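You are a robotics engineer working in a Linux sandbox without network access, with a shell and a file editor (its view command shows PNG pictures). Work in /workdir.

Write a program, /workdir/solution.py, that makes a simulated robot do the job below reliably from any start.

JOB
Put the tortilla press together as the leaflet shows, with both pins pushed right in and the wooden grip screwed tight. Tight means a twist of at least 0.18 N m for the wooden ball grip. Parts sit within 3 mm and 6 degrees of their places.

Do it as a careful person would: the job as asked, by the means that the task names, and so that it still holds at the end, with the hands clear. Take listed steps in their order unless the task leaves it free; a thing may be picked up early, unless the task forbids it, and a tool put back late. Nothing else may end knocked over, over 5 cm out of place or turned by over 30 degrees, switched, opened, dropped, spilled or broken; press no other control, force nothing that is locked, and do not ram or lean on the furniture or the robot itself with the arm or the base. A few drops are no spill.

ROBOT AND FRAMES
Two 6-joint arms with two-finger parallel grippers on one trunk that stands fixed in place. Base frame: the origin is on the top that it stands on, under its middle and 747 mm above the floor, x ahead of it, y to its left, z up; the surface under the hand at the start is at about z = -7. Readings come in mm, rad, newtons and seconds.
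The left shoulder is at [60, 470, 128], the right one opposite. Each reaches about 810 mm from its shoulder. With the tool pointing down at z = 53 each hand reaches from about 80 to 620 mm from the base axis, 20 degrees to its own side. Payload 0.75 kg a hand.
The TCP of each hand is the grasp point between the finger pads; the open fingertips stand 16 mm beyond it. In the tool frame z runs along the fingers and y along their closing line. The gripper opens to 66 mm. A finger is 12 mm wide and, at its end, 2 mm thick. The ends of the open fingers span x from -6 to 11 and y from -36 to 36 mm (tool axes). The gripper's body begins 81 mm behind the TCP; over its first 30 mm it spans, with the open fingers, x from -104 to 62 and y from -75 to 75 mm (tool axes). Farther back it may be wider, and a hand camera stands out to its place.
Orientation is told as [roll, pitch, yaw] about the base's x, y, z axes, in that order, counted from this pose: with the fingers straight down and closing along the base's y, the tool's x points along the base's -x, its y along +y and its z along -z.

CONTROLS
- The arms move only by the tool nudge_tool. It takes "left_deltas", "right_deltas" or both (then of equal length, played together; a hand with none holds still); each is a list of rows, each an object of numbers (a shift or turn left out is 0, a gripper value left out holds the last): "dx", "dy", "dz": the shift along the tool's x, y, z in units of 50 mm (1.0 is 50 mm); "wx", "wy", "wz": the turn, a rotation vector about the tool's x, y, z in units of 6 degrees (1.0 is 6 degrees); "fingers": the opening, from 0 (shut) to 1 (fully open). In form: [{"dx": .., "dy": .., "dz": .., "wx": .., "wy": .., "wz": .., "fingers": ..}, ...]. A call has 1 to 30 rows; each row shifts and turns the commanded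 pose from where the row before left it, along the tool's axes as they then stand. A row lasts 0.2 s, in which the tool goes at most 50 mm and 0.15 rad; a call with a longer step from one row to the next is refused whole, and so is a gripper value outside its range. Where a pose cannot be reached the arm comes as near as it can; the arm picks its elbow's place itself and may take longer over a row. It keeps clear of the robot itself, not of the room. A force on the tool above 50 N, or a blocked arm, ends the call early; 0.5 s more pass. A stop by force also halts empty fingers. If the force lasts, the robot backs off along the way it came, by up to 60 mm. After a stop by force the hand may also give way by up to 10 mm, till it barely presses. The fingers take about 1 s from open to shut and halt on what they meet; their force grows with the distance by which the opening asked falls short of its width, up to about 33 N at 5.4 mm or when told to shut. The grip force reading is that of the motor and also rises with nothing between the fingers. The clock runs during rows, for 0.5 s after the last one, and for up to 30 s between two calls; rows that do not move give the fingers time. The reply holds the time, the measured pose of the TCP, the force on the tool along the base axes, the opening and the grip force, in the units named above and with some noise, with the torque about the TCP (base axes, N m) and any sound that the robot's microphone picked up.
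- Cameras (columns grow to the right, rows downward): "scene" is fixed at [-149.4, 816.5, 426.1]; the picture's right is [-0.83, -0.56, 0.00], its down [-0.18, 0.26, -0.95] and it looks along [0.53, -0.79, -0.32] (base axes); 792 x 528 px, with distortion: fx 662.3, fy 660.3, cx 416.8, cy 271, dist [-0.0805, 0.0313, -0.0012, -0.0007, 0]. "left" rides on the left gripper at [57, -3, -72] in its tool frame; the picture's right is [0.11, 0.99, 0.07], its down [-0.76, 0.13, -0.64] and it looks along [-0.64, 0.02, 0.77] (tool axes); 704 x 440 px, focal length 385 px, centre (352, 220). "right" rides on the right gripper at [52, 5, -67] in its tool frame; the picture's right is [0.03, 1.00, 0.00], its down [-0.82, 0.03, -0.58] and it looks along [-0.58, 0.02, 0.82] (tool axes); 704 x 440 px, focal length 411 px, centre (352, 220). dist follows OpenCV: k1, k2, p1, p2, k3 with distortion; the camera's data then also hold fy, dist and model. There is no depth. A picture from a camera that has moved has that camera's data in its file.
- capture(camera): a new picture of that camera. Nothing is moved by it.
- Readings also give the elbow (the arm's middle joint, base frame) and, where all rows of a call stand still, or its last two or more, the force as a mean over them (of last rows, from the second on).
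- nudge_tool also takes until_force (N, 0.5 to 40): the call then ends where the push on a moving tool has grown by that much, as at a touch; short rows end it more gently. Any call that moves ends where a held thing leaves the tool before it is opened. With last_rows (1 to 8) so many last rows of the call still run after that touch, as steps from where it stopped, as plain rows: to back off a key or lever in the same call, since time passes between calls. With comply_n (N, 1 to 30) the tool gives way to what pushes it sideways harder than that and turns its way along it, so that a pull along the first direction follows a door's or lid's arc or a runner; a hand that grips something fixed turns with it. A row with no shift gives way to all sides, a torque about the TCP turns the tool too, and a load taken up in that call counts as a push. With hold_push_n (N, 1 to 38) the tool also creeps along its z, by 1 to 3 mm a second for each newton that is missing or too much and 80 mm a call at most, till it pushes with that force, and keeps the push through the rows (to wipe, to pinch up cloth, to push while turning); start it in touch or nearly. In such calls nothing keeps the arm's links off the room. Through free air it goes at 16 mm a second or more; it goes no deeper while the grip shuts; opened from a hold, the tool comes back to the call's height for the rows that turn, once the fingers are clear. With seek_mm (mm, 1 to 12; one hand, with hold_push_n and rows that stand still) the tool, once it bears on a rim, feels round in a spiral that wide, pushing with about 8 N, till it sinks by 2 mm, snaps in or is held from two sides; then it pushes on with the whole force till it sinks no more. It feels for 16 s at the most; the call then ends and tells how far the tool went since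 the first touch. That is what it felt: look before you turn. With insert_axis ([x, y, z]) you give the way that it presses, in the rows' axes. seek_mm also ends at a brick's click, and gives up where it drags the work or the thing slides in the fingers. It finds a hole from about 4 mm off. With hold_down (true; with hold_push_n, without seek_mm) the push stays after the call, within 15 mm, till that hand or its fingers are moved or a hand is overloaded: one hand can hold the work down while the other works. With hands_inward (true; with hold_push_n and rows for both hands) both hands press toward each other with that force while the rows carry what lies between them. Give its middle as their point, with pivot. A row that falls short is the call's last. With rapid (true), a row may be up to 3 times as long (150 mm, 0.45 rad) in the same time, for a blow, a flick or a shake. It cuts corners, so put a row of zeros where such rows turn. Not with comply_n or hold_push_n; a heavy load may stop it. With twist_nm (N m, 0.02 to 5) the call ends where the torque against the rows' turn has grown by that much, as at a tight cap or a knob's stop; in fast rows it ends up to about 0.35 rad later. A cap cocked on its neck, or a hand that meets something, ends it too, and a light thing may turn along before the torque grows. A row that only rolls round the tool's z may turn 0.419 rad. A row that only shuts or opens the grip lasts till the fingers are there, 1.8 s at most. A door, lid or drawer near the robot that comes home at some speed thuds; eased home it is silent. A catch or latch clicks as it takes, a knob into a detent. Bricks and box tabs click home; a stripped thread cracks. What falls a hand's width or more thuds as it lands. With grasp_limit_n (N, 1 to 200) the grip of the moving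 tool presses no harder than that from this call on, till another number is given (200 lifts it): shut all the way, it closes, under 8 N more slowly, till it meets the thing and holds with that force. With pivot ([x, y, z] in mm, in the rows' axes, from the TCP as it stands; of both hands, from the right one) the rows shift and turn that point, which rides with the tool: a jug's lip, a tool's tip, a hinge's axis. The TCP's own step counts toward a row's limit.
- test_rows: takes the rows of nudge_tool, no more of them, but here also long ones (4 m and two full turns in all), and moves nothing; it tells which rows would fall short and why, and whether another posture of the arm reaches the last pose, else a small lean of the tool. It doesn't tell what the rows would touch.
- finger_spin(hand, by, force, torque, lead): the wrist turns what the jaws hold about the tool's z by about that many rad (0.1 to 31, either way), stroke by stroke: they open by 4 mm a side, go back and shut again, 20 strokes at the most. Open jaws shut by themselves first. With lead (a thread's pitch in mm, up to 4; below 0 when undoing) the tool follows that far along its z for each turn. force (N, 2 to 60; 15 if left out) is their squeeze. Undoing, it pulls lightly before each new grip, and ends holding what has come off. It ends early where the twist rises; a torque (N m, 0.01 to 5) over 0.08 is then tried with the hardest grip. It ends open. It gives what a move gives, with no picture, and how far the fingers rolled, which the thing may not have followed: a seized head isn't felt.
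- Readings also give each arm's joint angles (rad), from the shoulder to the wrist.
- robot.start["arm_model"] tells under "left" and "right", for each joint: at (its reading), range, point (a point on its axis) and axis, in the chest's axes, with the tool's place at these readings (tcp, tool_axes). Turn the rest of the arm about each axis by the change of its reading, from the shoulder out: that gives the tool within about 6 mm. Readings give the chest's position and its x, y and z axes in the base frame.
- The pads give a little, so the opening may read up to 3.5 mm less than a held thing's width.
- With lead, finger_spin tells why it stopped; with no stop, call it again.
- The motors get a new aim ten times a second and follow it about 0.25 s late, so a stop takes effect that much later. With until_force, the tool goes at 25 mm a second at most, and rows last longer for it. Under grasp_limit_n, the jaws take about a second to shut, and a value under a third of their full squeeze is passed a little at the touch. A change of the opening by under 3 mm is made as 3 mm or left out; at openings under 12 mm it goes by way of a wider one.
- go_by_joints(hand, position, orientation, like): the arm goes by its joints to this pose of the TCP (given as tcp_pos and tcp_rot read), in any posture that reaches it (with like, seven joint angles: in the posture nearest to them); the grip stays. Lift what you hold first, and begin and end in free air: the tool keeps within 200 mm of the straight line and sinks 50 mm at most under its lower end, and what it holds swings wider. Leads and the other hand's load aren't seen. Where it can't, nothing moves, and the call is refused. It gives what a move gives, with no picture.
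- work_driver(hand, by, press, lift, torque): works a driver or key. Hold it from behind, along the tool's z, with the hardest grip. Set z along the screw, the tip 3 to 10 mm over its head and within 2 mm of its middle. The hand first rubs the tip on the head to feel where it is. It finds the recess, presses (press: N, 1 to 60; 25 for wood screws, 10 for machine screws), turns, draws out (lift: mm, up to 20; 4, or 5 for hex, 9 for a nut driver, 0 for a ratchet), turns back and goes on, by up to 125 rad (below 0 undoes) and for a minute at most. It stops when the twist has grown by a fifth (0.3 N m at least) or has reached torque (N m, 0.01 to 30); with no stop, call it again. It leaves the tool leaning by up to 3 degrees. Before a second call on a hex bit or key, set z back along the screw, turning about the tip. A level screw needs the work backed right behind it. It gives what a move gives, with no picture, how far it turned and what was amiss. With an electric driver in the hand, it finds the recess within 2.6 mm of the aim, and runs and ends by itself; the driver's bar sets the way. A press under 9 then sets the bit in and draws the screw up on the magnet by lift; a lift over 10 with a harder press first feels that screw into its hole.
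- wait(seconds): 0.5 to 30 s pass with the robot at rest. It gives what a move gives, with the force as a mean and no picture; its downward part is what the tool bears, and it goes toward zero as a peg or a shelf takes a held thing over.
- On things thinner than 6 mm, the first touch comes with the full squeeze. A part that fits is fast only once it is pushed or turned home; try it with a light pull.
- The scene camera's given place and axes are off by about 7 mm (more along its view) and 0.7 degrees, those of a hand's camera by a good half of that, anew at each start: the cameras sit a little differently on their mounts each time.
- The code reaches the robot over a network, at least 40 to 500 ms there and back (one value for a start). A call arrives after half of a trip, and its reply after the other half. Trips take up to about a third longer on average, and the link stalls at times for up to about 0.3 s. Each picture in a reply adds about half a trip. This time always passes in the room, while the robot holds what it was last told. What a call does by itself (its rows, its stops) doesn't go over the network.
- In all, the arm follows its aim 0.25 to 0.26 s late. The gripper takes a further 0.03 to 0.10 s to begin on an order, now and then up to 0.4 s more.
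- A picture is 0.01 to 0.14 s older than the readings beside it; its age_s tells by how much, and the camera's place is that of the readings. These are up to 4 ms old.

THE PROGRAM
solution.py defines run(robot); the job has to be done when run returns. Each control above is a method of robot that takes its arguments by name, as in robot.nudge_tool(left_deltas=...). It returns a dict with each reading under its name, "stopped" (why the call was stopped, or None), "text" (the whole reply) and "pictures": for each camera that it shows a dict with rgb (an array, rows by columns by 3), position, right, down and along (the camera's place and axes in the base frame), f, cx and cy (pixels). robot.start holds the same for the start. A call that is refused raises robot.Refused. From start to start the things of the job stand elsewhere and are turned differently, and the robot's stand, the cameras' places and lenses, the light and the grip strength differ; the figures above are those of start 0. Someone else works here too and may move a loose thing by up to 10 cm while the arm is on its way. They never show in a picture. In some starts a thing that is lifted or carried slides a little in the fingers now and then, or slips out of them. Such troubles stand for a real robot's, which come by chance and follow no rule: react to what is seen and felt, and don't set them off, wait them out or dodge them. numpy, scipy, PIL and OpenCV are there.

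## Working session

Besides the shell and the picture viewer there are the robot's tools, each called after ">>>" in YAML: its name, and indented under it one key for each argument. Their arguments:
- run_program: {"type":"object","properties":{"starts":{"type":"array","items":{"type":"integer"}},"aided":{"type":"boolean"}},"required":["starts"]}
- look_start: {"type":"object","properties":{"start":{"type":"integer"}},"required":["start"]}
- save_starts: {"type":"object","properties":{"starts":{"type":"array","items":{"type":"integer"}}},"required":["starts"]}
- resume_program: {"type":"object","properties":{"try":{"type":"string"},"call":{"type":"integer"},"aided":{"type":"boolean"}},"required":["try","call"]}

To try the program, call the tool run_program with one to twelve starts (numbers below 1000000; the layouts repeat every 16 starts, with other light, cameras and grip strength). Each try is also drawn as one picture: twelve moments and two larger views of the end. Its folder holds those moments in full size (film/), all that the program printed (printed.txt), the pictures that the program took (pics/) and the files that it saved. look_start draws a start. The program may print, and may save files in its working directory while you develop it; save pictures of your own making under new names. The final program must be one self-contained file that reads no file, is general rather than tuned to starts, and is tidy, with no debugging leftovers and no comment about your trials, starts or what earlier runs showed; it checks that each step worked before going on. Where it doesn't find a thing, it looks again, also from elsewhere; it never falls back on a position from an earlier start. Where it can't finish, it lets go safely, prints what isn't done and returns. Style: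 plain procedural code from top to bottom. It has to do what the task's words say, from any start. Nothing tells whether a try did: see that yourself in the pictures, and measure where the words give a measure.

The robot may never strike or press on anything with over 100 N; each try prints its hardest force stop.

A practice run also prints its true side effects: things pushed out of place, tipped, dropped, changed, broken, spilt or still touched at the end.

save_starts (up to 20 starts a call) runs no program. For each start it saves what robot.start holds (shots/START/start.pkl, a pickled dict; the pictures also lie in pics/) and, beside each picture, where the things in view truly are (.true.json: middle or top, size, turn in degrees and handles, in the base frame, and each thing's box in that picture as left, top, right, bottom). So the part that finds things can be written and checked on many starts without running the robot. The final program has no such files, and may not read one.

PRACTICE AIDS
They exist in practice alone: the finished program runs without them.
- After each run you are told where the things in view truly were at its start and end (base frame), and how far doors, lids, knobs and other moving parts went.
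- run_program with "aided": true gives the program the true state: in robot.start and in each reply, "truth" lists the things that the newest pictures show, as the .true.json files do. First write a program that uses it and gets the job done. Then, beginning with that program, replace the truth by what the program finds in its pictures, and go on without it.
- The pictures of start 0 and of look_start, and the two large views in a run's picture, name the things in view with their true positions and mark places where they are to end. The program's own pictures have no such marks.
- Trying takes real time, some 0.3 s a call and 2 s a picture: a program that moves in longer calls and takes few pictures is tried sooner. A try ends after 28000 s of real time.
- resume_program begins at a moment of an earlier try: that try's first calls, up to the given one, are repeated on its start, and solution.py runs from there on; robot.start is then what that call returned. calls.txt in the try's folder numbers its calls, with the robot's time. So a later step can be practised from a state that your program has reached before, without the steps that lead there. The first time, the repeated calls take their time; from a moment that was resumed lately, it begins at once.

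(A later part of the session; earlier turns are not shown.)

>>> run_program:
  starts: [32,39,43,44]
  aided: true

```text
start 32: the program ran to its end; ended at 2163 s after 1298 calls; force stops 0; side effects: none; picture: runs/029_start32/film.png
truly, at the start (base frame, mm): tortilla press base middle [298.0, -46.0, 34.0], turned -80.0 degrees; press top plate middle [251.0, 152.0, 15.0], turned 121.0 degrees; hinge pin middle [330.0, -316.0, 17.0], turned -80.0 degrees; press lever middle [335.0, -199.0, 22.0], turned 102.0 degrees; hinge pin middle [422.0, -388.0, 11.0], turned -157.0 degrees; wooden ball grip middle [351.0, 331.0, 20.0], turned -158.0 degrees; window sash middle [690.0, 624.0, 568.0], turned to 0.0 degrees (shut 0.0, open 80.0)
truly, at the end (base frame, mm): tortilla press base middle [263.0, 95.0, 34.0], turned -78.0 degrees; press top plate middle [276.0, 97.0, 34.0], turned -78.0 degrees; hinge pin middle [310.0, -355.0, 17.0], turned -79.0 degrees; press lever middle [305.0, -316.0, 15.0], turned 98.0 degrees; hinge pin middle [346.0, -15.0, 11.0], turned -112.0 degrees; wooden ball grip middle [335.0, 296.0, 20.0], turned -158.0 degrees; green drying board middle [293.0, -77.0, 5.0], turned -81.0 degrees; tortilla press leaflet middle [567.0, 38.0, 125.0], turned -80.0 degrees
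truly, parts that move: window sash turns from 0 (shut) to 80 (open) degrees: 0 at the start, 0 to 0 on the way, 0 at the end
Setback: the first pin isn't right in.
Setback: the first pin doesn't go through its hinge.
Setback: the first pin isn't right in.
Setback: the base is nowhere to be seen.
Setback: the first pin doesn't go through its hinge.
Setback: the first pin isn't right in.
Setback: the base is nowhere to be seen.
Setback: the first pin doesn't go through its hinge.
Setback: the first pin isn't right in.
Setback: the first pin doesn't go through its hinge.
Not fitted: plate, first pin, lever, second pin, grip.

start 39: the program ran to its end; ended at 806 s after 551 calls; force stops 0; side effects: none; picture: runs/029_start39/film.png
truly, at the start (base frame, mm): tortilla press base middle [314.0, -23.0, 38.0], turned -80.0 degrees; press top plate middle [271.0, 191.0, 17.0], turned -125.0 degrees; hinge pin middle [389.0, -360.0, 13.0], turned 44.0 degrees; press lever middle [408.0, -178.0, 24.0], turned 119.0 degrees; hinge pin middle [467.0, -353.0, 13.0], turned 98.0 degrees; wooden ball grip middle [265.0, 430.0, 13.0], turned 166.0 degrees; window sash middle [660.0, 652.0, 569.0], turned to 0.0 degrees (shut 0.0, open 80.0)
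truly, at the end (base frame, mm): tortilla press base middle [265.0, 73.0, 38.0], turned -95.0 degrees; press top plate middle [280.0, 71.0, 39.0], turned -95.0 degrees; hinge pin middle [386.0, -356.0, 13.0], turned 44.0 degrees; press lever middle [403.0, -173.0, 24.0], turned 119.0 degrees; hinge pin middle [368.0, 46.0, 35.0], turned -96.0 degrees; wooden ball grip middle [265.0, 430.0, 13.0], turned 166.0 degrees; green drying board middle [315.0, -21.0, 6.0], turned -77.0 degrees; tortilla press leaflet middle [578.0, 59.0, 127.0], turned -76.0 degrees
truly, parts that move: window sash turns from 0 (shut) to 80 (open) degrees: 0 at the start, 0 to 0 on the way, 0 at the end
Setback: the first pin isn't right in.
Setback: the first pin isn't right in.
Setback: the first pin isn't right in.
Setback: the first pin isn't right in.
Setback: the first pin isn't right in.
Setback: the first pin isn't right in.
Setback: the first pin isn't right in.
Setback: the first pin isn't right in.
Setback: the first pin isn't right in.
Setback: the first pin isn't right in.
Not fitted: first pin, lever, second pin, grip.

start 43: the program ran to its end; ended at 1426 s after 724 calls; force stops 0; side effects: none; picture: runs/029_start43/film.png
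truly, at the start (base frame, mm): tortilla press base middle [288.0, -23.0, 35.0], turned 66.0 degrees; press top plate middle [302.0, 226.0, 15.0], turned 69.0 degrees; hinge pin middle [224.0, -220.0, 11.0], turned -110.0 degrees; press lever middle [244.0, -141.0, 22.0], turned -106.0 degrees; hinge pin middle [299.0, -317.0, 11.0], turned 117.0 degrees; wooden ball grip middle [443.0, 427.0, 12.0], turned 9.0 degrees
truly, at the end (base frame, mm): tortilla press base middle [200.0, 24.0, 35.0], turned -15.0 degrees; press top plate middle [204.0, 66.0, 48.0], turned -11.0 degrees; hinge pin middle [224.0, -221.0, 12.0], turned -110.0 degrees; press lever middle [244.0, -141.0, 22.0], turned -107.0 degrees; hinge pin middle [298.0, -317.0, 12.0], turned 117.0 degrees; wooden ball grip middle [443.0, 427.0, 12.0], turned 9.0 degrees; green drying board middle [267.0, 3.0, 5.0], turned -100.0 degrees
Setback: the plate has shifted.
Setback: the base isn't where it was.
Setback: the plate has slipped from the fingers.
Setback: the base isn't where it was.
Setback: the plate has slipped from the fingers.
Setback: the plate has slipped from the fingers.
Setback: the plate has slipped from the fingers.
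Setback: the plate has slipped from the fingers.
Setback: the plate has slipped from the fingers.
Setback: the plate has slipped from the fingers.
Not fitted: plate, first pin, lever, second pin, grip.

start 44: the program ran to its end; ended at 1612 s after 916 calls; force stops 2, the hardest at 57 N; side effects: none; picture: runs/029_start44/film.png
truly, at the start (base frame, mm): tortilla press base middle [275.0, -2.0, 39.0], turned 5.0 degrees; press top plate middle [355.0, 244.0, 19.0], turned -6.0 degrees; hinge pin middle [288.0, -336.0, 15.0], turned -176.0 degrees; press lever middle [412.0, -130.0, 19.0], turned -8.0 degrees; hinge pin middle [342.0, -271.0, 15.0], turned 23.0 degrees; wooden ball grip middle [293.0, 379.0, 25.0], turned -1.0 degrees
truly, at the end (base frame, mm): tortilla press base middle [265.0, 109.0, 39.0], turned -99.0 degrees; press top plate middle [279.0, 107.0, 40.0], turned -99.0 degrees; hinge pin middle [161.0, 94.0, 61.0], turned -100.0 degrees; press lever middle [271.0, 108.0, 66.0], turned -99.0 degrees; hinge pin middle [361.0, 74.0, 36.0], turned -100.0 degrees; wooden ball grip middle [372.0, 92.0, 86.0], turned 143.0 degrees; green drying board middle [283.0, 35.0, 9.0], turned -96.0 degrees
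Setback: the base isn't where it was.
Setback: the first pin isn't right in.
Setback: the first pin isn't right in.
Setback: the first pin isn't right in.
Setback: the second pin isn't right in.
Setback: the second pin isn't right in.
Setback: the second pin isn't right in.
Setback: the first pin isn't right in.
Setback: the first pin isn't right in.
Setback: the first pin isn't right in.
Not fitted: first pin.
```

```bash
cd /workdir && wc -l dev/p*.py && cat dev/p1_core.py
```

```text
  559 dev/p1_core.py
  131 dev/p2_find.py
  206 dev/p3_move.py
   76 dev/p4_look.py
  201 dev/p5_take.py
  121 dev/p6_slide.py
  109 dev/p7_pins.py
  143 dev/p8_grip.py
   82 dev/p9_run.py
   98 dev/probe_lib.py
 1726 total
"""Puts the tortilla press together: top plate, pin, lever, pin, ball grip.

Edge models of the parts are fitted to the pictures of the hand cameras. One Kalman filter
holds the poses of the parts, their size and the errors of both arms and cameras.
Lengths are in mm and angles in rad; a pose is a 4 x 4 matrix in the robot's base frame.
"""
from itertools import product

import cv2
import numpy as np
from scipy.ndimage import maximum_filter
from scipy.spatial import ConvexHull
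from scipy.spatial.transform import Rotation

X, Y, Z = np.eye(3)
ZERO = np.zeros(3)
DEG = np.pi / 180
HANDS = ("left", "right")
OTHER = {"left": "right", "right": "left"}
SIDE = {"left": 1, "right": -1}
PINS = ("first pin", "second pin")
PARTS = ("base", "plate", "lever", "grip") + PINS
STEPS = ("plate", "first pin", "lever", "second pin", "grip")
OWNER = {"base": "right", "plate": "left", "lever": "right", "grip": "left",
         "first pin": "right", "second pin": "right"}
ATTEMPTS = 10

W = {}  # all that the program knows at the moment; filled by begin()


class Setback(Exception):
    """A step hasn't worked, and has to be begun anew."""


# ---------------------------------------------------------------- poses

def unit(v):
    return v / (np.linalg.norm(v, axis=-1, keepdims=True) + 1e-12)


def length(v):
    return float(np.linalg.norm(v))


def wrap(angle):
    return (angle + np.pi) % (2 * np.pi) - np.pi


def heading(v):
    return np.arctan2(v[1], v[0])


def pose(shift=ZERO, rotation=ZERO):
    T = np.eye(4)
    T[:3, :3] = cv2.Rodrigues(np.array(rotation, float))[0]
    T[:3, 3] = shift
    return T


def turn(rotation):
    return pose(ZERO, rotation)


def inv(T):
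    return np.linalg.inv(T)


def apply(T, points):
    return np.asarray(points) @ T[:3, :3].T + T[:3, 3]


def rotation_of(T):
    return Rotation.from_matrix(T[:3, :3]).as_rotvec()


def raised(T, height):
    return pose(height * Z) @ T


# ---------------------------------------------------------------- shapes of the parts
# A solid is (edges, planes). An edge row holds a point, its tangent, and for the contour of a
# round body its signed radius and taper. A plane row holds an outward normal and an offset.

def spread(a, b, gap):
    count = max(2, round(abs(b - a) / gap))
    return a + (b - a) * (np.arange(count) + 0.5) / count


def line(a, b, gap):
    a, b = np.array(a, float), np.array(b, float)
    return np.array([[*(a + t * (b - a)), *unit(b - a), 0, 0]
                     for t in spread(0, 1, gap / length(b - a))])


def box(low, high, gap=3.0):
    low, high = np.array(low, float), np.array(high, float)
    corners = [np.where([i & 1, i & 2, i & 4], high, low) for i in range(8)]
    edges = [line(corners[i], corners[i | bit], gap)
             for i in range(8) for bit in (1, 2, 4) if not i & bit]
    return np.vstack(edges), np.vstack([np.c_[np.eye(3), high], np.c_[-np.eye(3), -low]])


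def ring(axis, centre, radius, gap=2.0):
    angles = spread(0, 2 * np.pi, gap / radius)[:, None]
    out = np.cos(angles) * np.roll(axis, 1) + np.sin(angles) * np.roll(axis, 2)
    return np.c_[centre + radius * out, np.cross(axis, out), 0 * out[:, :2]], np.zeros((0, 4))


def cone(axis, centre, ends, radii, gap=2.0, rims=(0, 1)):
    centre = np.array(centre, float)
    taper = (radii[1] - radii[0]) / (ends[1] - ends[0])
    edges = [ring(axis, centre + axis * ends[i], radii[i], gap)[0] for i in rims]
    edges += [[[*(centre + axis * t), *axis, side * (radii[0] + taper * (t - ends[0])), taper]]
              for t in spread(*ends, gap) for side in (1, -1)]
    facets = 48 if radii[0] > 30 else 16
    normals = ring(axis, ZERO, 1.0, 2 * np.pi / facets)[0][:, :3] - taper * axis
    offsets = normals @ (centre + axis * ends[0]) + radii[0] * np.cos(np.pi / facets)
    lids = [[*axis, centre @ axis + ends[1]], [*-axis, -centre @ axis - ends[0]]]
    return np.vstack(edges), np.vstack([np.c_[normals, offsets] / np.hypot(1, taper), lids])


def shape(*solids):
    return {"edges": np.vstack([edges for edges, _ in solids]),
            "hulls": [planes for _, planes in solids if len(planes)]}


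# The base's y runs from its tall ears to its low ears; the pins go in from its +x side.
LOW_HINGE = np.array([0, 97.2, 28.6])
TALL_HINGE = np.array([0, -97.3, 53.6])
EAR_FACE = 23.1
KNUCKLE = np.array([0, 97.3, 8.9])
STUD_TOP = np.array([0, 201.9, 16.0])
PIN_TIP = np.array([54.1, 0, 0])
PIN_SHOULDER = 9.1
BOSS_TOP = 5.3
HINGE = {"plate": LOW_HINGE, "lever": TALL_HINGE, "first pin": LOW_HINGE, "second pin": TALL_HINGE}


def base_shape():
    solids = [cone(Z, ZERO, (11.5, 18.7), (81, 81), 5),
              box((-22.8, 70, 10.2), (22.8, 111.8, 17.6)),
              box((-22.8, -111.8, 10.2), (22.8, -70, 17.6)),
              box((-14, 107.2, 16), (14, 111.3, 28.3)),
              box((-9.2, -111.4, 16), (9.2, -107.5, 53.2))]
    for hinge, inner in ((LOW_HINGE, 13.5), (TALL_HINGE, 8.7)):
        for a, b in ((inner, EAR_FACE), (-EAR_FACE, -inner)):
            edges, planes = cone(X, hinge, (a, b), (8.75, 8.75))
            solids.append((edges[edges[:, 2] > hinge[2] - 0.01], planes))
            edges, planes = box((a, hinge[1] - 8.75, 16), (b, hinge[1] + 8.75, hinge[2]), 2.5)
            solids.append((edges[edges[:, 5] > 0.5], planes))
        solids += [ring(X, hinge + x * X, 4.25, 1.2) for x in (EAR_FACE, inner)]
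        solids.append(cone(X, hinge, (-25.3, -EAR_FACE), (7.1, 7.1), rims=(0,)))
    return shape(*solids)


PIN_SHAPE = shape(cone(X, ZERO, (-9.1, -7.6), (7.6, 8.88), 1.5, rims=(0,)),
                  cone(X, ZERO, (-7.6, PIN_SHOULDER), (8.88, 8.88), 1.5, rims=(1,)),
                  cone(X, ZERO, (PIN_SHOULDER, 50.5), (3.05, 3.05), rims=()),
                  cone(X, ZERO, (50.5, PIN_TIP[0]), (3.05, 1.1), 1.2, rims=(1,)))
SHAPES = {
    "base": base_shape(),
    "plate": shape(cone(Z, ZERO, (0, 4.2), (79, 79), 5, rims=(1,)),
                   cone(Z, ZERO, (4.2, 6.8), (79, 76.4), 5, rims=(1,)),
                   box((-5.6, -65.7, 6.8), (5.6, 71.1, 24.2), 4),
                   box((-12, 67.6, 3.8), (12, 92, 14.2)),
                   cone(X, KNUCKLE, (-12.2, 12.2), (8.7, 8.7)),
                   ring(X, KNUCKLE + 12.2 * X, 4.1, 1.5), ring(X, KNUCKLE - 12.2 * X, 4.1, 1.5)),
    "lever": shape(box((-6.6, 5, -8.6), (6.6, 193, 4.3), 5),
                   cone(X, ZERO, (-7.6, 7.6), (8.7, 8.7)),
                   ring(X, 7.6 * X, 4.1, 1.5), ring(X, -7.6 * X, 4.1, 1.5),
                   cone(Z, STUD_TOP * Y, (-8.8, BOSS_TOP), (12.2, 12.2)),
                   cone(Z, STUD_TOP * Y, (BOSS_TOP, STUD_TOP[2]), (2.6, 2.6), 1.5)),
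    "grip": shape(cone(Z, ZERO, (0, 13.8), (10.2, 10.2), rims=(0,)),
                  cone(Z, ZERO, (13.8, 17.2), (12.2, 15.7), rims=(1,)),
                  cone(Z, ZERO, (17.2, 31), (15.7, 15.7), rims=()),
                  cone(Z, ZERO, (31, 34.6), (15.7, 13))),
    "first pin": PIN_SHAPE,
    "second pin": PIN_SHAPE,
}

# One finger in the tool's axes, with y counted outward from its pad.
FINGER_EDGES = np.vstack([line((-2.6, 0.3, 13), (-14.7, 3.6, -21.7), 1.5),
                          line((-0.6, 0, 16.3), (5.7, 0, 16.5), 0.7),
                          line((9.3, 2.7, 13.3), (15, 15, -15.3), 1.3)])
FINGER_BODIES = (np.array([(-1.4, 0, 16.3), (6.5, 0, 16.5), (7, 1.5, 16), (-26, 6.6, -54),
                           (16.4, 17.8, -22), (16.4, 4, -22), (16, 24, -30), (-26, 34, -54)]),
                 np.array([(16, 6, -30), (16, 24, -30), (10, 32, -40), (-10, 44, -54),
                           (-24, 8, -54), (18, 26, -50), (18, 7, -50)]))
HAND_BODY = box((-104, -75, -130), (62, 75, -81), 25)


def both_fingers(points, opening):
    return [(points + opening / 2 * Y) * [1, side, 1] for side in (1, -1)]


def outline(edges, eye):
    """The points and tangents of the edges, with the contours as they appear from eye."""
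    points, tangents = edges[:, :3].copy(), edges[:, 3:6].copy()
    real = np.ones(len(edges), bool)
    i = np.flatnonzero(edges[:, 6])
    axis, radius, taper = tangents[i], edges[i, 6:7], edges[i, 7:8]
    along = ((eye - points[i]) * axis).sum(1, keepdims=True)
    across = eye - points[i] - along * axis
    cos = (abs(radius) + taper * along) / (np.linalg.norm(across, axis=1, keepdims=True) + 1e-9)
    real[i] = abs(cos[:, 0]) < 0.98
    cos, across = cos.clip(-1, 1), unit(across)
    out = cos * across + np.sign(radius) * np.sqrt(1 - cos ** 2) * np.cross(axis, across)
    points[i] += abs(radius) * out
    tangents[i] = axis + taper * out
    return points[real], tangents[real]


def hidden(hulls, eye, points, grow=-0.15):
    """Which points lie in or behind one of the convex hulls."""
    result = np.zeros(len(points), bool)
    for planes in hulls:
        rate = (points - eye) @ planes[:, :3].T
        rate[abs(rate) < 1e-9] = 1e-9
        t = (planes[:, 3] + grow - planes[:, :3] @ eye) / rate
        enter = np.where(rate < 0, t, 0).max(1, initial=0)
        result |= enter < np.where(rate > 0, t, 1).min(1, initial=1)
    return result


# ---------------------------------------------------------------- the arms

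SHOULDER = {hand: np.array([60, 470 * SIDE[hand], 128.0]) for hand in HANDS}
UPPER_ARM = np.array([59.55, 0, 300])
FOREARM = 300.0
HAND_LENGTH = 199.8
JOINT_LOW = np.array([-2.0, -0.8, 0.55, -2.9, 0.25, -2.95])
JOINT_HIGH = np.array([2.0, 1.17, 2.9, 2.9, 2.12, 2.95])
JOINT_SAG = np.array([0, 0.012, 0, 0, 0, 0])
JOINT_LAG = np.array([0.005, 0.0135, 0.005, 0.004, 0.005, 0.006])


def chain(hand, q):
    """The tool's pose at these joint angles, and each joint's twist about the origin."""
    waist = turn(q[0] * Z)
    upper = waist @ turn(q[1] * Y)
    fore = upper @ pose(UPPER_ARM, q[2] * Y) @ turn(q[3] * Z)
    wrist = fore @ pose(FOREARM * Z, q[4] * Y)
    joints = ((waist, 2), (upper, 1), (upper @ pose(UPPER_ARM), 1), (fore, 2), (wrist, 1), (wrist, 2))
    points = np.array([T[:3, 3] for T, _ in joints]) + SHOULDER[hand]
    axes = np.array([T[:3, i] for T, i in joints])
    tool = pose(SHOULDER[hand]) @ wrist @ pose(HAND_LENGTH * Z, q[5] * Z)
    return tool, np.c_[np.cross(points, axes), axes].T


def solve_arm(hand, tool):
    """The joint angles for this pose; out of reach they leave the elbow straight."""
    wrist = apply(tool, -HAND_LENGTH * Z) - SHOULDER[hand]
    upper, crook = length(UPPER_ARM), np.arctan2(UPPER_ARM[0], UPPER_ARM[2])
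    cos = (wrist @ wrist - upper ** 2 - FOREARM ** 2) / (2 * upper * FOREARM)
    bend = np.arccos(np.clip(cos, -1, 1))
    lean = (np.arctan2(length(wrist[:2]), wrist[2]) - crook
            - np.arctan2(FOREARM * np.sin(bend), upper + FOREARM * np.cos(bend)))
    M = (turn(heading(wrist) * Z) @ turn((lean + bend + crook) * Y)).T @ tool
    return np.array([heading(wrist), lean, bend + crook, np.arctan2(M[1, 2], M[0, 2]),
                     np.arccos(np.clip(M[2, 2], -1, 1)), np.arctan2(M[2, 1], -M[2, 0])])


def joints_for(hand, goal):
    """The joint readings at which the tool truly is at goal."""
    est = W["est"]
    return solve_arm(hand, inv(est[hand + " foot"]) @ goal @ inv(est[hand])) - est[hand + " joints"]


def joint_margin(hand, *goals):
    q = np.array([joints_for(hand, goal) for goal in goals])
    return min((q - JOINT_LOW).min(), (JOINT_HIGH - q).min())


# ---------------------------------------------------------------- the filter

NODES = [hand + end for hand in HANDS for end in (" foot", " joints", "", " camera")] + list(PARTS)
SLOT = {name: slice(6 * i, 6 * i + 6) for i, name in enumerate(NODES)}
STATES = 6 * len(NODES) + 1  # the last one is the size of the parts
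WANDER = np.array([1.0, 1.0, 1.0, 0.004, 0.004, 0.004])  # what the joint offsets don't explain


def size():
    return W["est"]["size"]


def place(name, est, joints):
    """The pose of a node, and how each of the filter's states would twist it."""
    if name in HANDS:
        foot, basis = place(name + " foot", est, joints)
        tool, basis[:, SLOT[name + " joints"]] = chain(name, joints[name] + est[name + " joints"])
        T = foot @ tool
    elif W["parent"].get(name):
        T, basis = place(W["parent"][name], est, joints)
    else:
        T, basis = np.eye(4), np.zeros((6, STATES))
    T = T @ est[name]
    R = T[:3, :3]
    basis[:, SLOT[name]] = np.block([[R, np.cross(T[:3, 3], R.T).T], [0 * R, R]])
    return T, basis


def where(name):
    return place(name, W["est"], W["joints"])[0]


def spot(name, point):
    """Where a point of a part's model is."""
    return apply(where(name), size() * np.array(point))


def corrected(est, change):
    new = {"size": est["size"] * (1 + change[-1])}
    for name in est.keys() - {"size"}:
        step = change[SLOT[name]]
        new[name] = est[name] + step if est[name].ndim == 1 else est[name] @ pose(step[:3], step[3:])
    return new


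def loosen(name, shift, rotation):
    """Makes a pose less certain, along and about its own axes."""
    W["cov"][SLOT[name], SLOT[name]] += np.diag(np.r_[shift + ZERO, rotation + ZERO] ** 2)


def assume(name, value, shift, rotation, parent=None):
    W["est"][name], W["parent"][name] = value, parent
    W["cov"][SLOT[name], :] = W["cov"][:, SLOT[name]] = 0
    loosen(name, shift, rotation)


def attach(name, parent):
    """From now on the part rides with parent; with None it lies still."""
    T, before = place(name, W["est"], W["joints"])
    W["est"][name], W["parent"][name] = (inv(where(parent)) @ T if parent else T), parent
    after = place(name, W["est"], W["joints"])[1]
    change = np.eye(STATES)
    change[SLOT[name]] += np.linalg.solve(after[:, SLOT[name]], before - after)
    W["cov"] = change @ W["cov"] @ change.T


def weigh(jacobian, misfit, weight):
    """The change of the states, and their covariance, after these measurements."""
    cov = np.linalg.solve(np.eye(STATES) + W["cov"] @ (jacobian.T * weight) @ jacobian, W["cov"])
    return cov @ (jacobian.T @ (weight * misfit)), (cov + cov.T) / 2


def read(reply):
    """Takes in the readings of a reply."""
    W["reply"] = reply
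    for hand in HANDS:
        tool = pose(reply[hand + "_tcp_pos"],
                    Rotation.from_euler("xyz", reply[hand + "_tcp_rot"]).as_rotvec())
        q = solve_arm(hand, tool @ turn(np.pi * Y))
        keep = np.exp(-length(q - W["joints"].get(hand, q)) / 0.7 - 0.01)
        W["joints"] = {**W["joints"], hand: q}
        W["est"][hand] = pose(keep * W["est"][hand][:3, 3], keep * rotation_of(W["est"][hand]))
        W["cov"][SLOT[hand], :] *= keep
        W["cov"][:, SLOT[hand]] *= keep
        loosen(hand, *np.split(WANDER * np.sqrt(1 - keep ** 2), 2))
    return reply


def opening(hand):
    return W["reply"][hand + "_opening"]


def begin(robot):
    W.update(robot=robot, est={"size": 1.03}, parent={}, joints={}, colours={}, held={},
             cov=np.zeros((STATES, STATES)), worker=dict(OWNER),
             lead={hand: -JOINT_SAG for hand in HANDS})
    W["cov"][-1, -1] = 0.04 ** 2
    for hand in HANDS:
        assume(hand + " foot", np.eye(4), 5, 0.003)
        assume(hand + " joints", np.array([0, 0, 0, 0, 0.02, 0]), 0.012, (0.035, 0.035, 0.045))
        assume(hand, np.eye(4), WANDER[:3], WANDER[3:])
    read(robot.start)
    for hand in HANDS:
        picture = robot.start["pictures"][hand]
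        axes = np.array([picture["right"], picture["down"], picture["along"]]).T
        mount = inv(chain(hand, W["joints"][hand])[0]) @ pose(picture["position"], rotation_of(axes))
        assume(hand + " camera", mount, (2.5, 2.5, 5), 0.005, hand)


# ---------------------------------------------------------------- seeing

CONTRASTS = np.array([[1 / 3, 1 / 3, 1 / 3], [-3, 3, 0], [0, 2, -2]], np.float32)
BINS = 8


def project(shot, camera, points):
    local = (points - camera[:3, 3]) @ camera[:3, :3]
    return local[..., :2] / np.maximum(local[..., 2:], 1) * shot["f"] + shot["centre"]


def sample(image, pixels):
    return cv2.remap(image, pixels.astype(np.float32), None, cv2.INTER_LINEAR)


def snap(hand):
    """A new picture of a hand's camera, with its edges worked out."""
    picture = W["robot"].capture(camera=hand)["pictures"][hand]
    shot = {"hand": hand, "joints": W["joints"], "opening": {h: opening(h) for h in HANDS},
            "f": picture["f"], "centre": np.array([picture["cx"], picture["cy"]]) - 0.5,
            "rgb": cv2.GaussianBlur(np.float32(picture["rgb"]), (0, 0), 0.8), "maps": {}}
    level = 32 * (cv2.GaussianBlur(shot["rgb"], (0, 0), 5) + 14)
    gx = cv2.transform(cv2.Scharr(shot["rgb"], cv2.CV_32F, 1, 0) / level, CONTRASTS)
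    gy = cv2.transform(cv2.Scharr(shot["rgb"], cv2.CV_32F, 0, 1) / level, CONTRASTS)
    xx, xy, yy = (np.einsum("ijk,ijk->ij", a, b) for a, b in ((gx, gx), (gx, gy), (gy, gy)))
    clutter = cv2.GaussianBlur(np.sqrt(xx + yy), (0, 0), 4) ** 2
    shot["tensor"] = np.dstack([xx, xy, yy, clutter])
    fingers = np.zeros(xx.shape, np.uint8)
    for body in FINGER_BODIES:
        for points in both_fingers(body, opening(hand)):
            pixels = project(shot, W["est"][hand + " camera"], points)
            cv2.fillConvexPoly(fingers, cv2.convexHull(np.int32(pixels.round())), 1)
    shot["free"] = np.float32(1 - cv2.dilate(fingers, np.ones((9, 9), np.uint8)))
    logs = np.log(cv2.GaussianBlur(shot["rgb"], (0, 0), 1) + 8)
    shot["tint"] = logs[..., ::2] - logs[..., 1:2]
    return shot


def edge_strength(tensor, nx, ny):
    """The gradient's energy along a normal, and how much like a sharp edge that is (0 to 1)."""
    energy = (tensor[..., 0] * nx * nx + 2 * tensor[..., 1] * nx * ny + tensor[..., 2] * ny * ny).clip(0)
    share = energy / (tensor[..., 0] + tensor[..., 2] + 1e-7)
    return energy, share ** 4 * energy / (energy + tensor[..., 3] + 0.012 ** 2)


def edge_maps(shot, reach, masked):
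    """For each direction, how near each pixel is to an edge of that direction."""
    if (reach, masked) not in shot["maps"]:
        if "plain" not in shot["maps"]:
            shot["maps"]["plain"] = [edge_strength(shot["tensor"], float(np.cos(a)), float(np.sin(a)))[1] ** 2
                                     for a in np.arange(BINS) * np.pi / BINS]
        kernel = np.ones((2 * reach - 1, 2 * reach - 1), np.uint8)
        maps = [cv2.dilate(m * shot["free"] if masked else m, kernel) for m in shot["maps"]["plain"]]
        shot["maps"][reach, masked] = np.array([np.pad(cv2.GaussianBlur(m, (0, 0), 0.7 * reach), 1)
                                                for m in maps])
    return shot["maps"][reach, masked]


def edge_score(maps, pixels, normals):
    """How well each set of pixels lies on edges with these normals."""
    bins = np.rint(np.arctan2(normals[..., 1], normals[..., 0]) * BINS / np.pi).astype(int) % BINS
    columns = (pixels[..., 0] + 1.5).clip(0, maps.shape[2] - 1).astype(int)
    rows = (pixels[..., 1] + 1.5).clip(0, maps.shape[1] - 1).astype(int)
    return maps[bins, rows, columns].mean(-1)


def in_sight(shot, name, est):
    """The edge points of a part that nothing hides, and their tangents, in its own axes."""
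    hand, scale = shot["hand"], est["size"]
    if name == hand:
        return (np.vstack(both_fingers(FINGER_EDGES[:, :3], shot["opening"][hand])),
                np.vstack(both_fingers(FINGER_EDGES[:, 3:6], 0)))
    camera = place(hand + " camera", est, shot["joints"])[0]
    T, eye = place(name, est, shot["joints"])[0], camera[:3, 3]
    points, tangents = outline(SHAPES[name]["edges"], apply(inv(T), eye) / scale)
    world = apply(T, points * scale)
    pixels = project(shot, camera, world)
    seen = np.flatnonzero((sample(shot["free"], pixels[None])[0] > 0.5)
                          & (abs(pixels - shot["centre"]) < shot["centre"] - 3).all(1))
    for other in PARTS:
        if other in est:
            back = inv(place(other, est, shot["joints"])[0])
            seen = seen[~hidden(SHAPES[other]["hulls"], apply(back, eye) / scale,
                                apply(back, world[seen]) / scale)]
    back = inv(place(OTHER[hand], est, shot["joints"])[0])
    hulls = [ConvexHull(finger).equations * [1, 1, 1, -1] for body in FINGER_BODIES
             for finger in both_fingers(body, shot["opening"][OTHER[hand]])]
    seen = seen[~hidden(hulls, apply(back, eye), apply(back, world[seen]), 1.0)]
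    return points[seen], tangents[seen]


def predict(shot, name, est, points, tangents):
    """The pixels of these edge points, their normals, and how the states would move the pixels."""
    camera, camera_basis = place(shot["hand"] + " camera", est, shot["joints"])
    T, basis = place(name, est, shot["joints"])
    world = apply(T, points * (est["size"] if name in PARTS else 1))
    pixels = project(shot, camera, world)
    along = unit(project(shot, camera, world + 0.01 * tangents @ T[:3, :3].T) - pixels)
    depth = (world - camera[:3, 3]) @ camera[:3, 2]
    slope = ((shot["f"] * camera[:3, :2].T - (pixels - shot["centre"])[..., None] * camera[:3, 2])
             / depth[:, None, None])
    motion = np.concatenate([slope, np.cross(world[:, None], slope)], 2) @ (basis - camera_basis)
    if name in PARTS:
        motion[..., -1] = (slope * (world - T[:3, 3])[:, None]).sum(2)
    return pixels, along[:, ::-1] * [1, -1], motion


def nearest_edges(shot, pixels, normals, blur):
    """How far along each normal the likeliest edge lies, how sure that is, and how strong."""
    steps = np.arange(-3 * blur - 1, 3 * blur + 1.1, 0.5)
    tensor = sample(shot["tensor"], pixels[:, None] + steps[:, None] * normals[:, None])
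    energy, strength = edge_strength(tensor, normals[:, :1], normals[:, 1:])
    slope = cv2.GaussianBlur(np.sqrt(energy), (5, 1), 1.0)
    before, here, after = slope[:, :-2], slope[:, 1:-1], slope[:, 2:]
    peak = (here > before) & (here >= after)
    offsets = steps[1:-1] + 0.25 * peak * (before - after) / np.minimum(before - 2 * here + after, -1e-9)
    odds = peak * strength[:, 1:-1] ** 2 * np.exp(-0.5 * (offsets / blur) ** 2)
    best = np.arange(len(pixels)), odds.argmax(1)
    return offsets[best], odds[best] / (odds.sum(1) + 0.15), odds[best]


def likely_changes(shot, name, points, tangents, limit):
    """Searches what the filter deems possible, within about limit pixels, for changes that put
    the model on edges."""
    skip = max(1, len(points) // 130)
    pixels, normals, motion = predict(shot, name, W["est"], points[::skip], tangents[::skip])
    values, vectors = np.linalg.eigh(W["cov"])
    root = vectors * np.sqrt(values.clip(0))
    modes, sizes, directions = np.linalg.svd(motion.reshape(-1, STATES) @ root, full_matrices=False)
    modes, sizes = np.float32(modes[:, :7] * sizes[:7]), sizes[:7] / np.sqrt(len(pixels)) + 1e-6
    if sizes[0] < 1.5:
        return [np.zeros(STATES)]
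    random = np.random.default_rng(0)
    kept, width = np.zeros((1, 7)), np.where(sizes > 1.5, np.minimum(1.3, limit / sizes), 0.3)
    for reach in [r for r in (8, 4) if min(sizes[0], limit) > 1.5 * r] + [2, 2, 1]:
        tried = np.repeat(kept, 3000 // len(kept), 0)
        tried = np.vstack([kept, tried + width * random.standard_normal(tried.shape)])
        moved = np.float32(pixels) + (np.float32(tried) @ modes.T).reshape(len(tried), -1, 2)
        score = edge_score(edge_maps(shot, reach, name in PARTS), moved, normals)
        kept = tried[np.argsort(0.002 * (tried ** 2).sum(1) - score)[:60]]
        width = np.minimum(0.7, 0.6 * reach / sizes)
    return [root @ directions[:7].T @ kept[0]] + ([np.zeros(STATES)] if sizes[0] < 8 else [])


def fit(shot, name, limit=40):
    """Fits a part to a picture. Gives the quality (0 to 1), the new estimates and covariance."""
    best = 0.0, W["est"], W["cov"]
    edges = in_sight(shot, name, W["est"])
    if len(edges[0]) < (50 if name == "base" else 15):
        return best
    for change in likely_changes(shot, name, *edges, limit):
        for step, blur in enumerate((2.5, 2.0, 1.5, 1.5, 1.2, 1.2)):
            est = corrected(W["est"], change)
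            if step % 3 == 0:
                edges = in_sight(shot, name, est)
            if len(edges[0]) < 15:
                break
            pixels, normals, motion = predict(shot, name, est, *edges)
            offsets, sure, strength = nearest_edges(shot, pixels, normals, blur)
            jacobian = np.einsum("ij,ijk->ik", normals, motion)
            weight = sure / blur ** 2 * min(0.6, 90 / len(sure))
            change, cov = weigh(jacobian, offsets + jacobian @ change, weight)
        else:
            if strength.mean() > best[0]:
                best = float(strength.mean()), corrected(W["est"], change), cov
    return best


GOOD_FIT = 0.18


def see(shot, name):
    """Updates the filter if the part shows in the picture about where it is thought to be."""
    quality, est, cov = fit(shot, name)
    if quality > GOOD_FIT:
        W["est"], W["cov"] = est, cov
    return quality > GOOD_FIT
```

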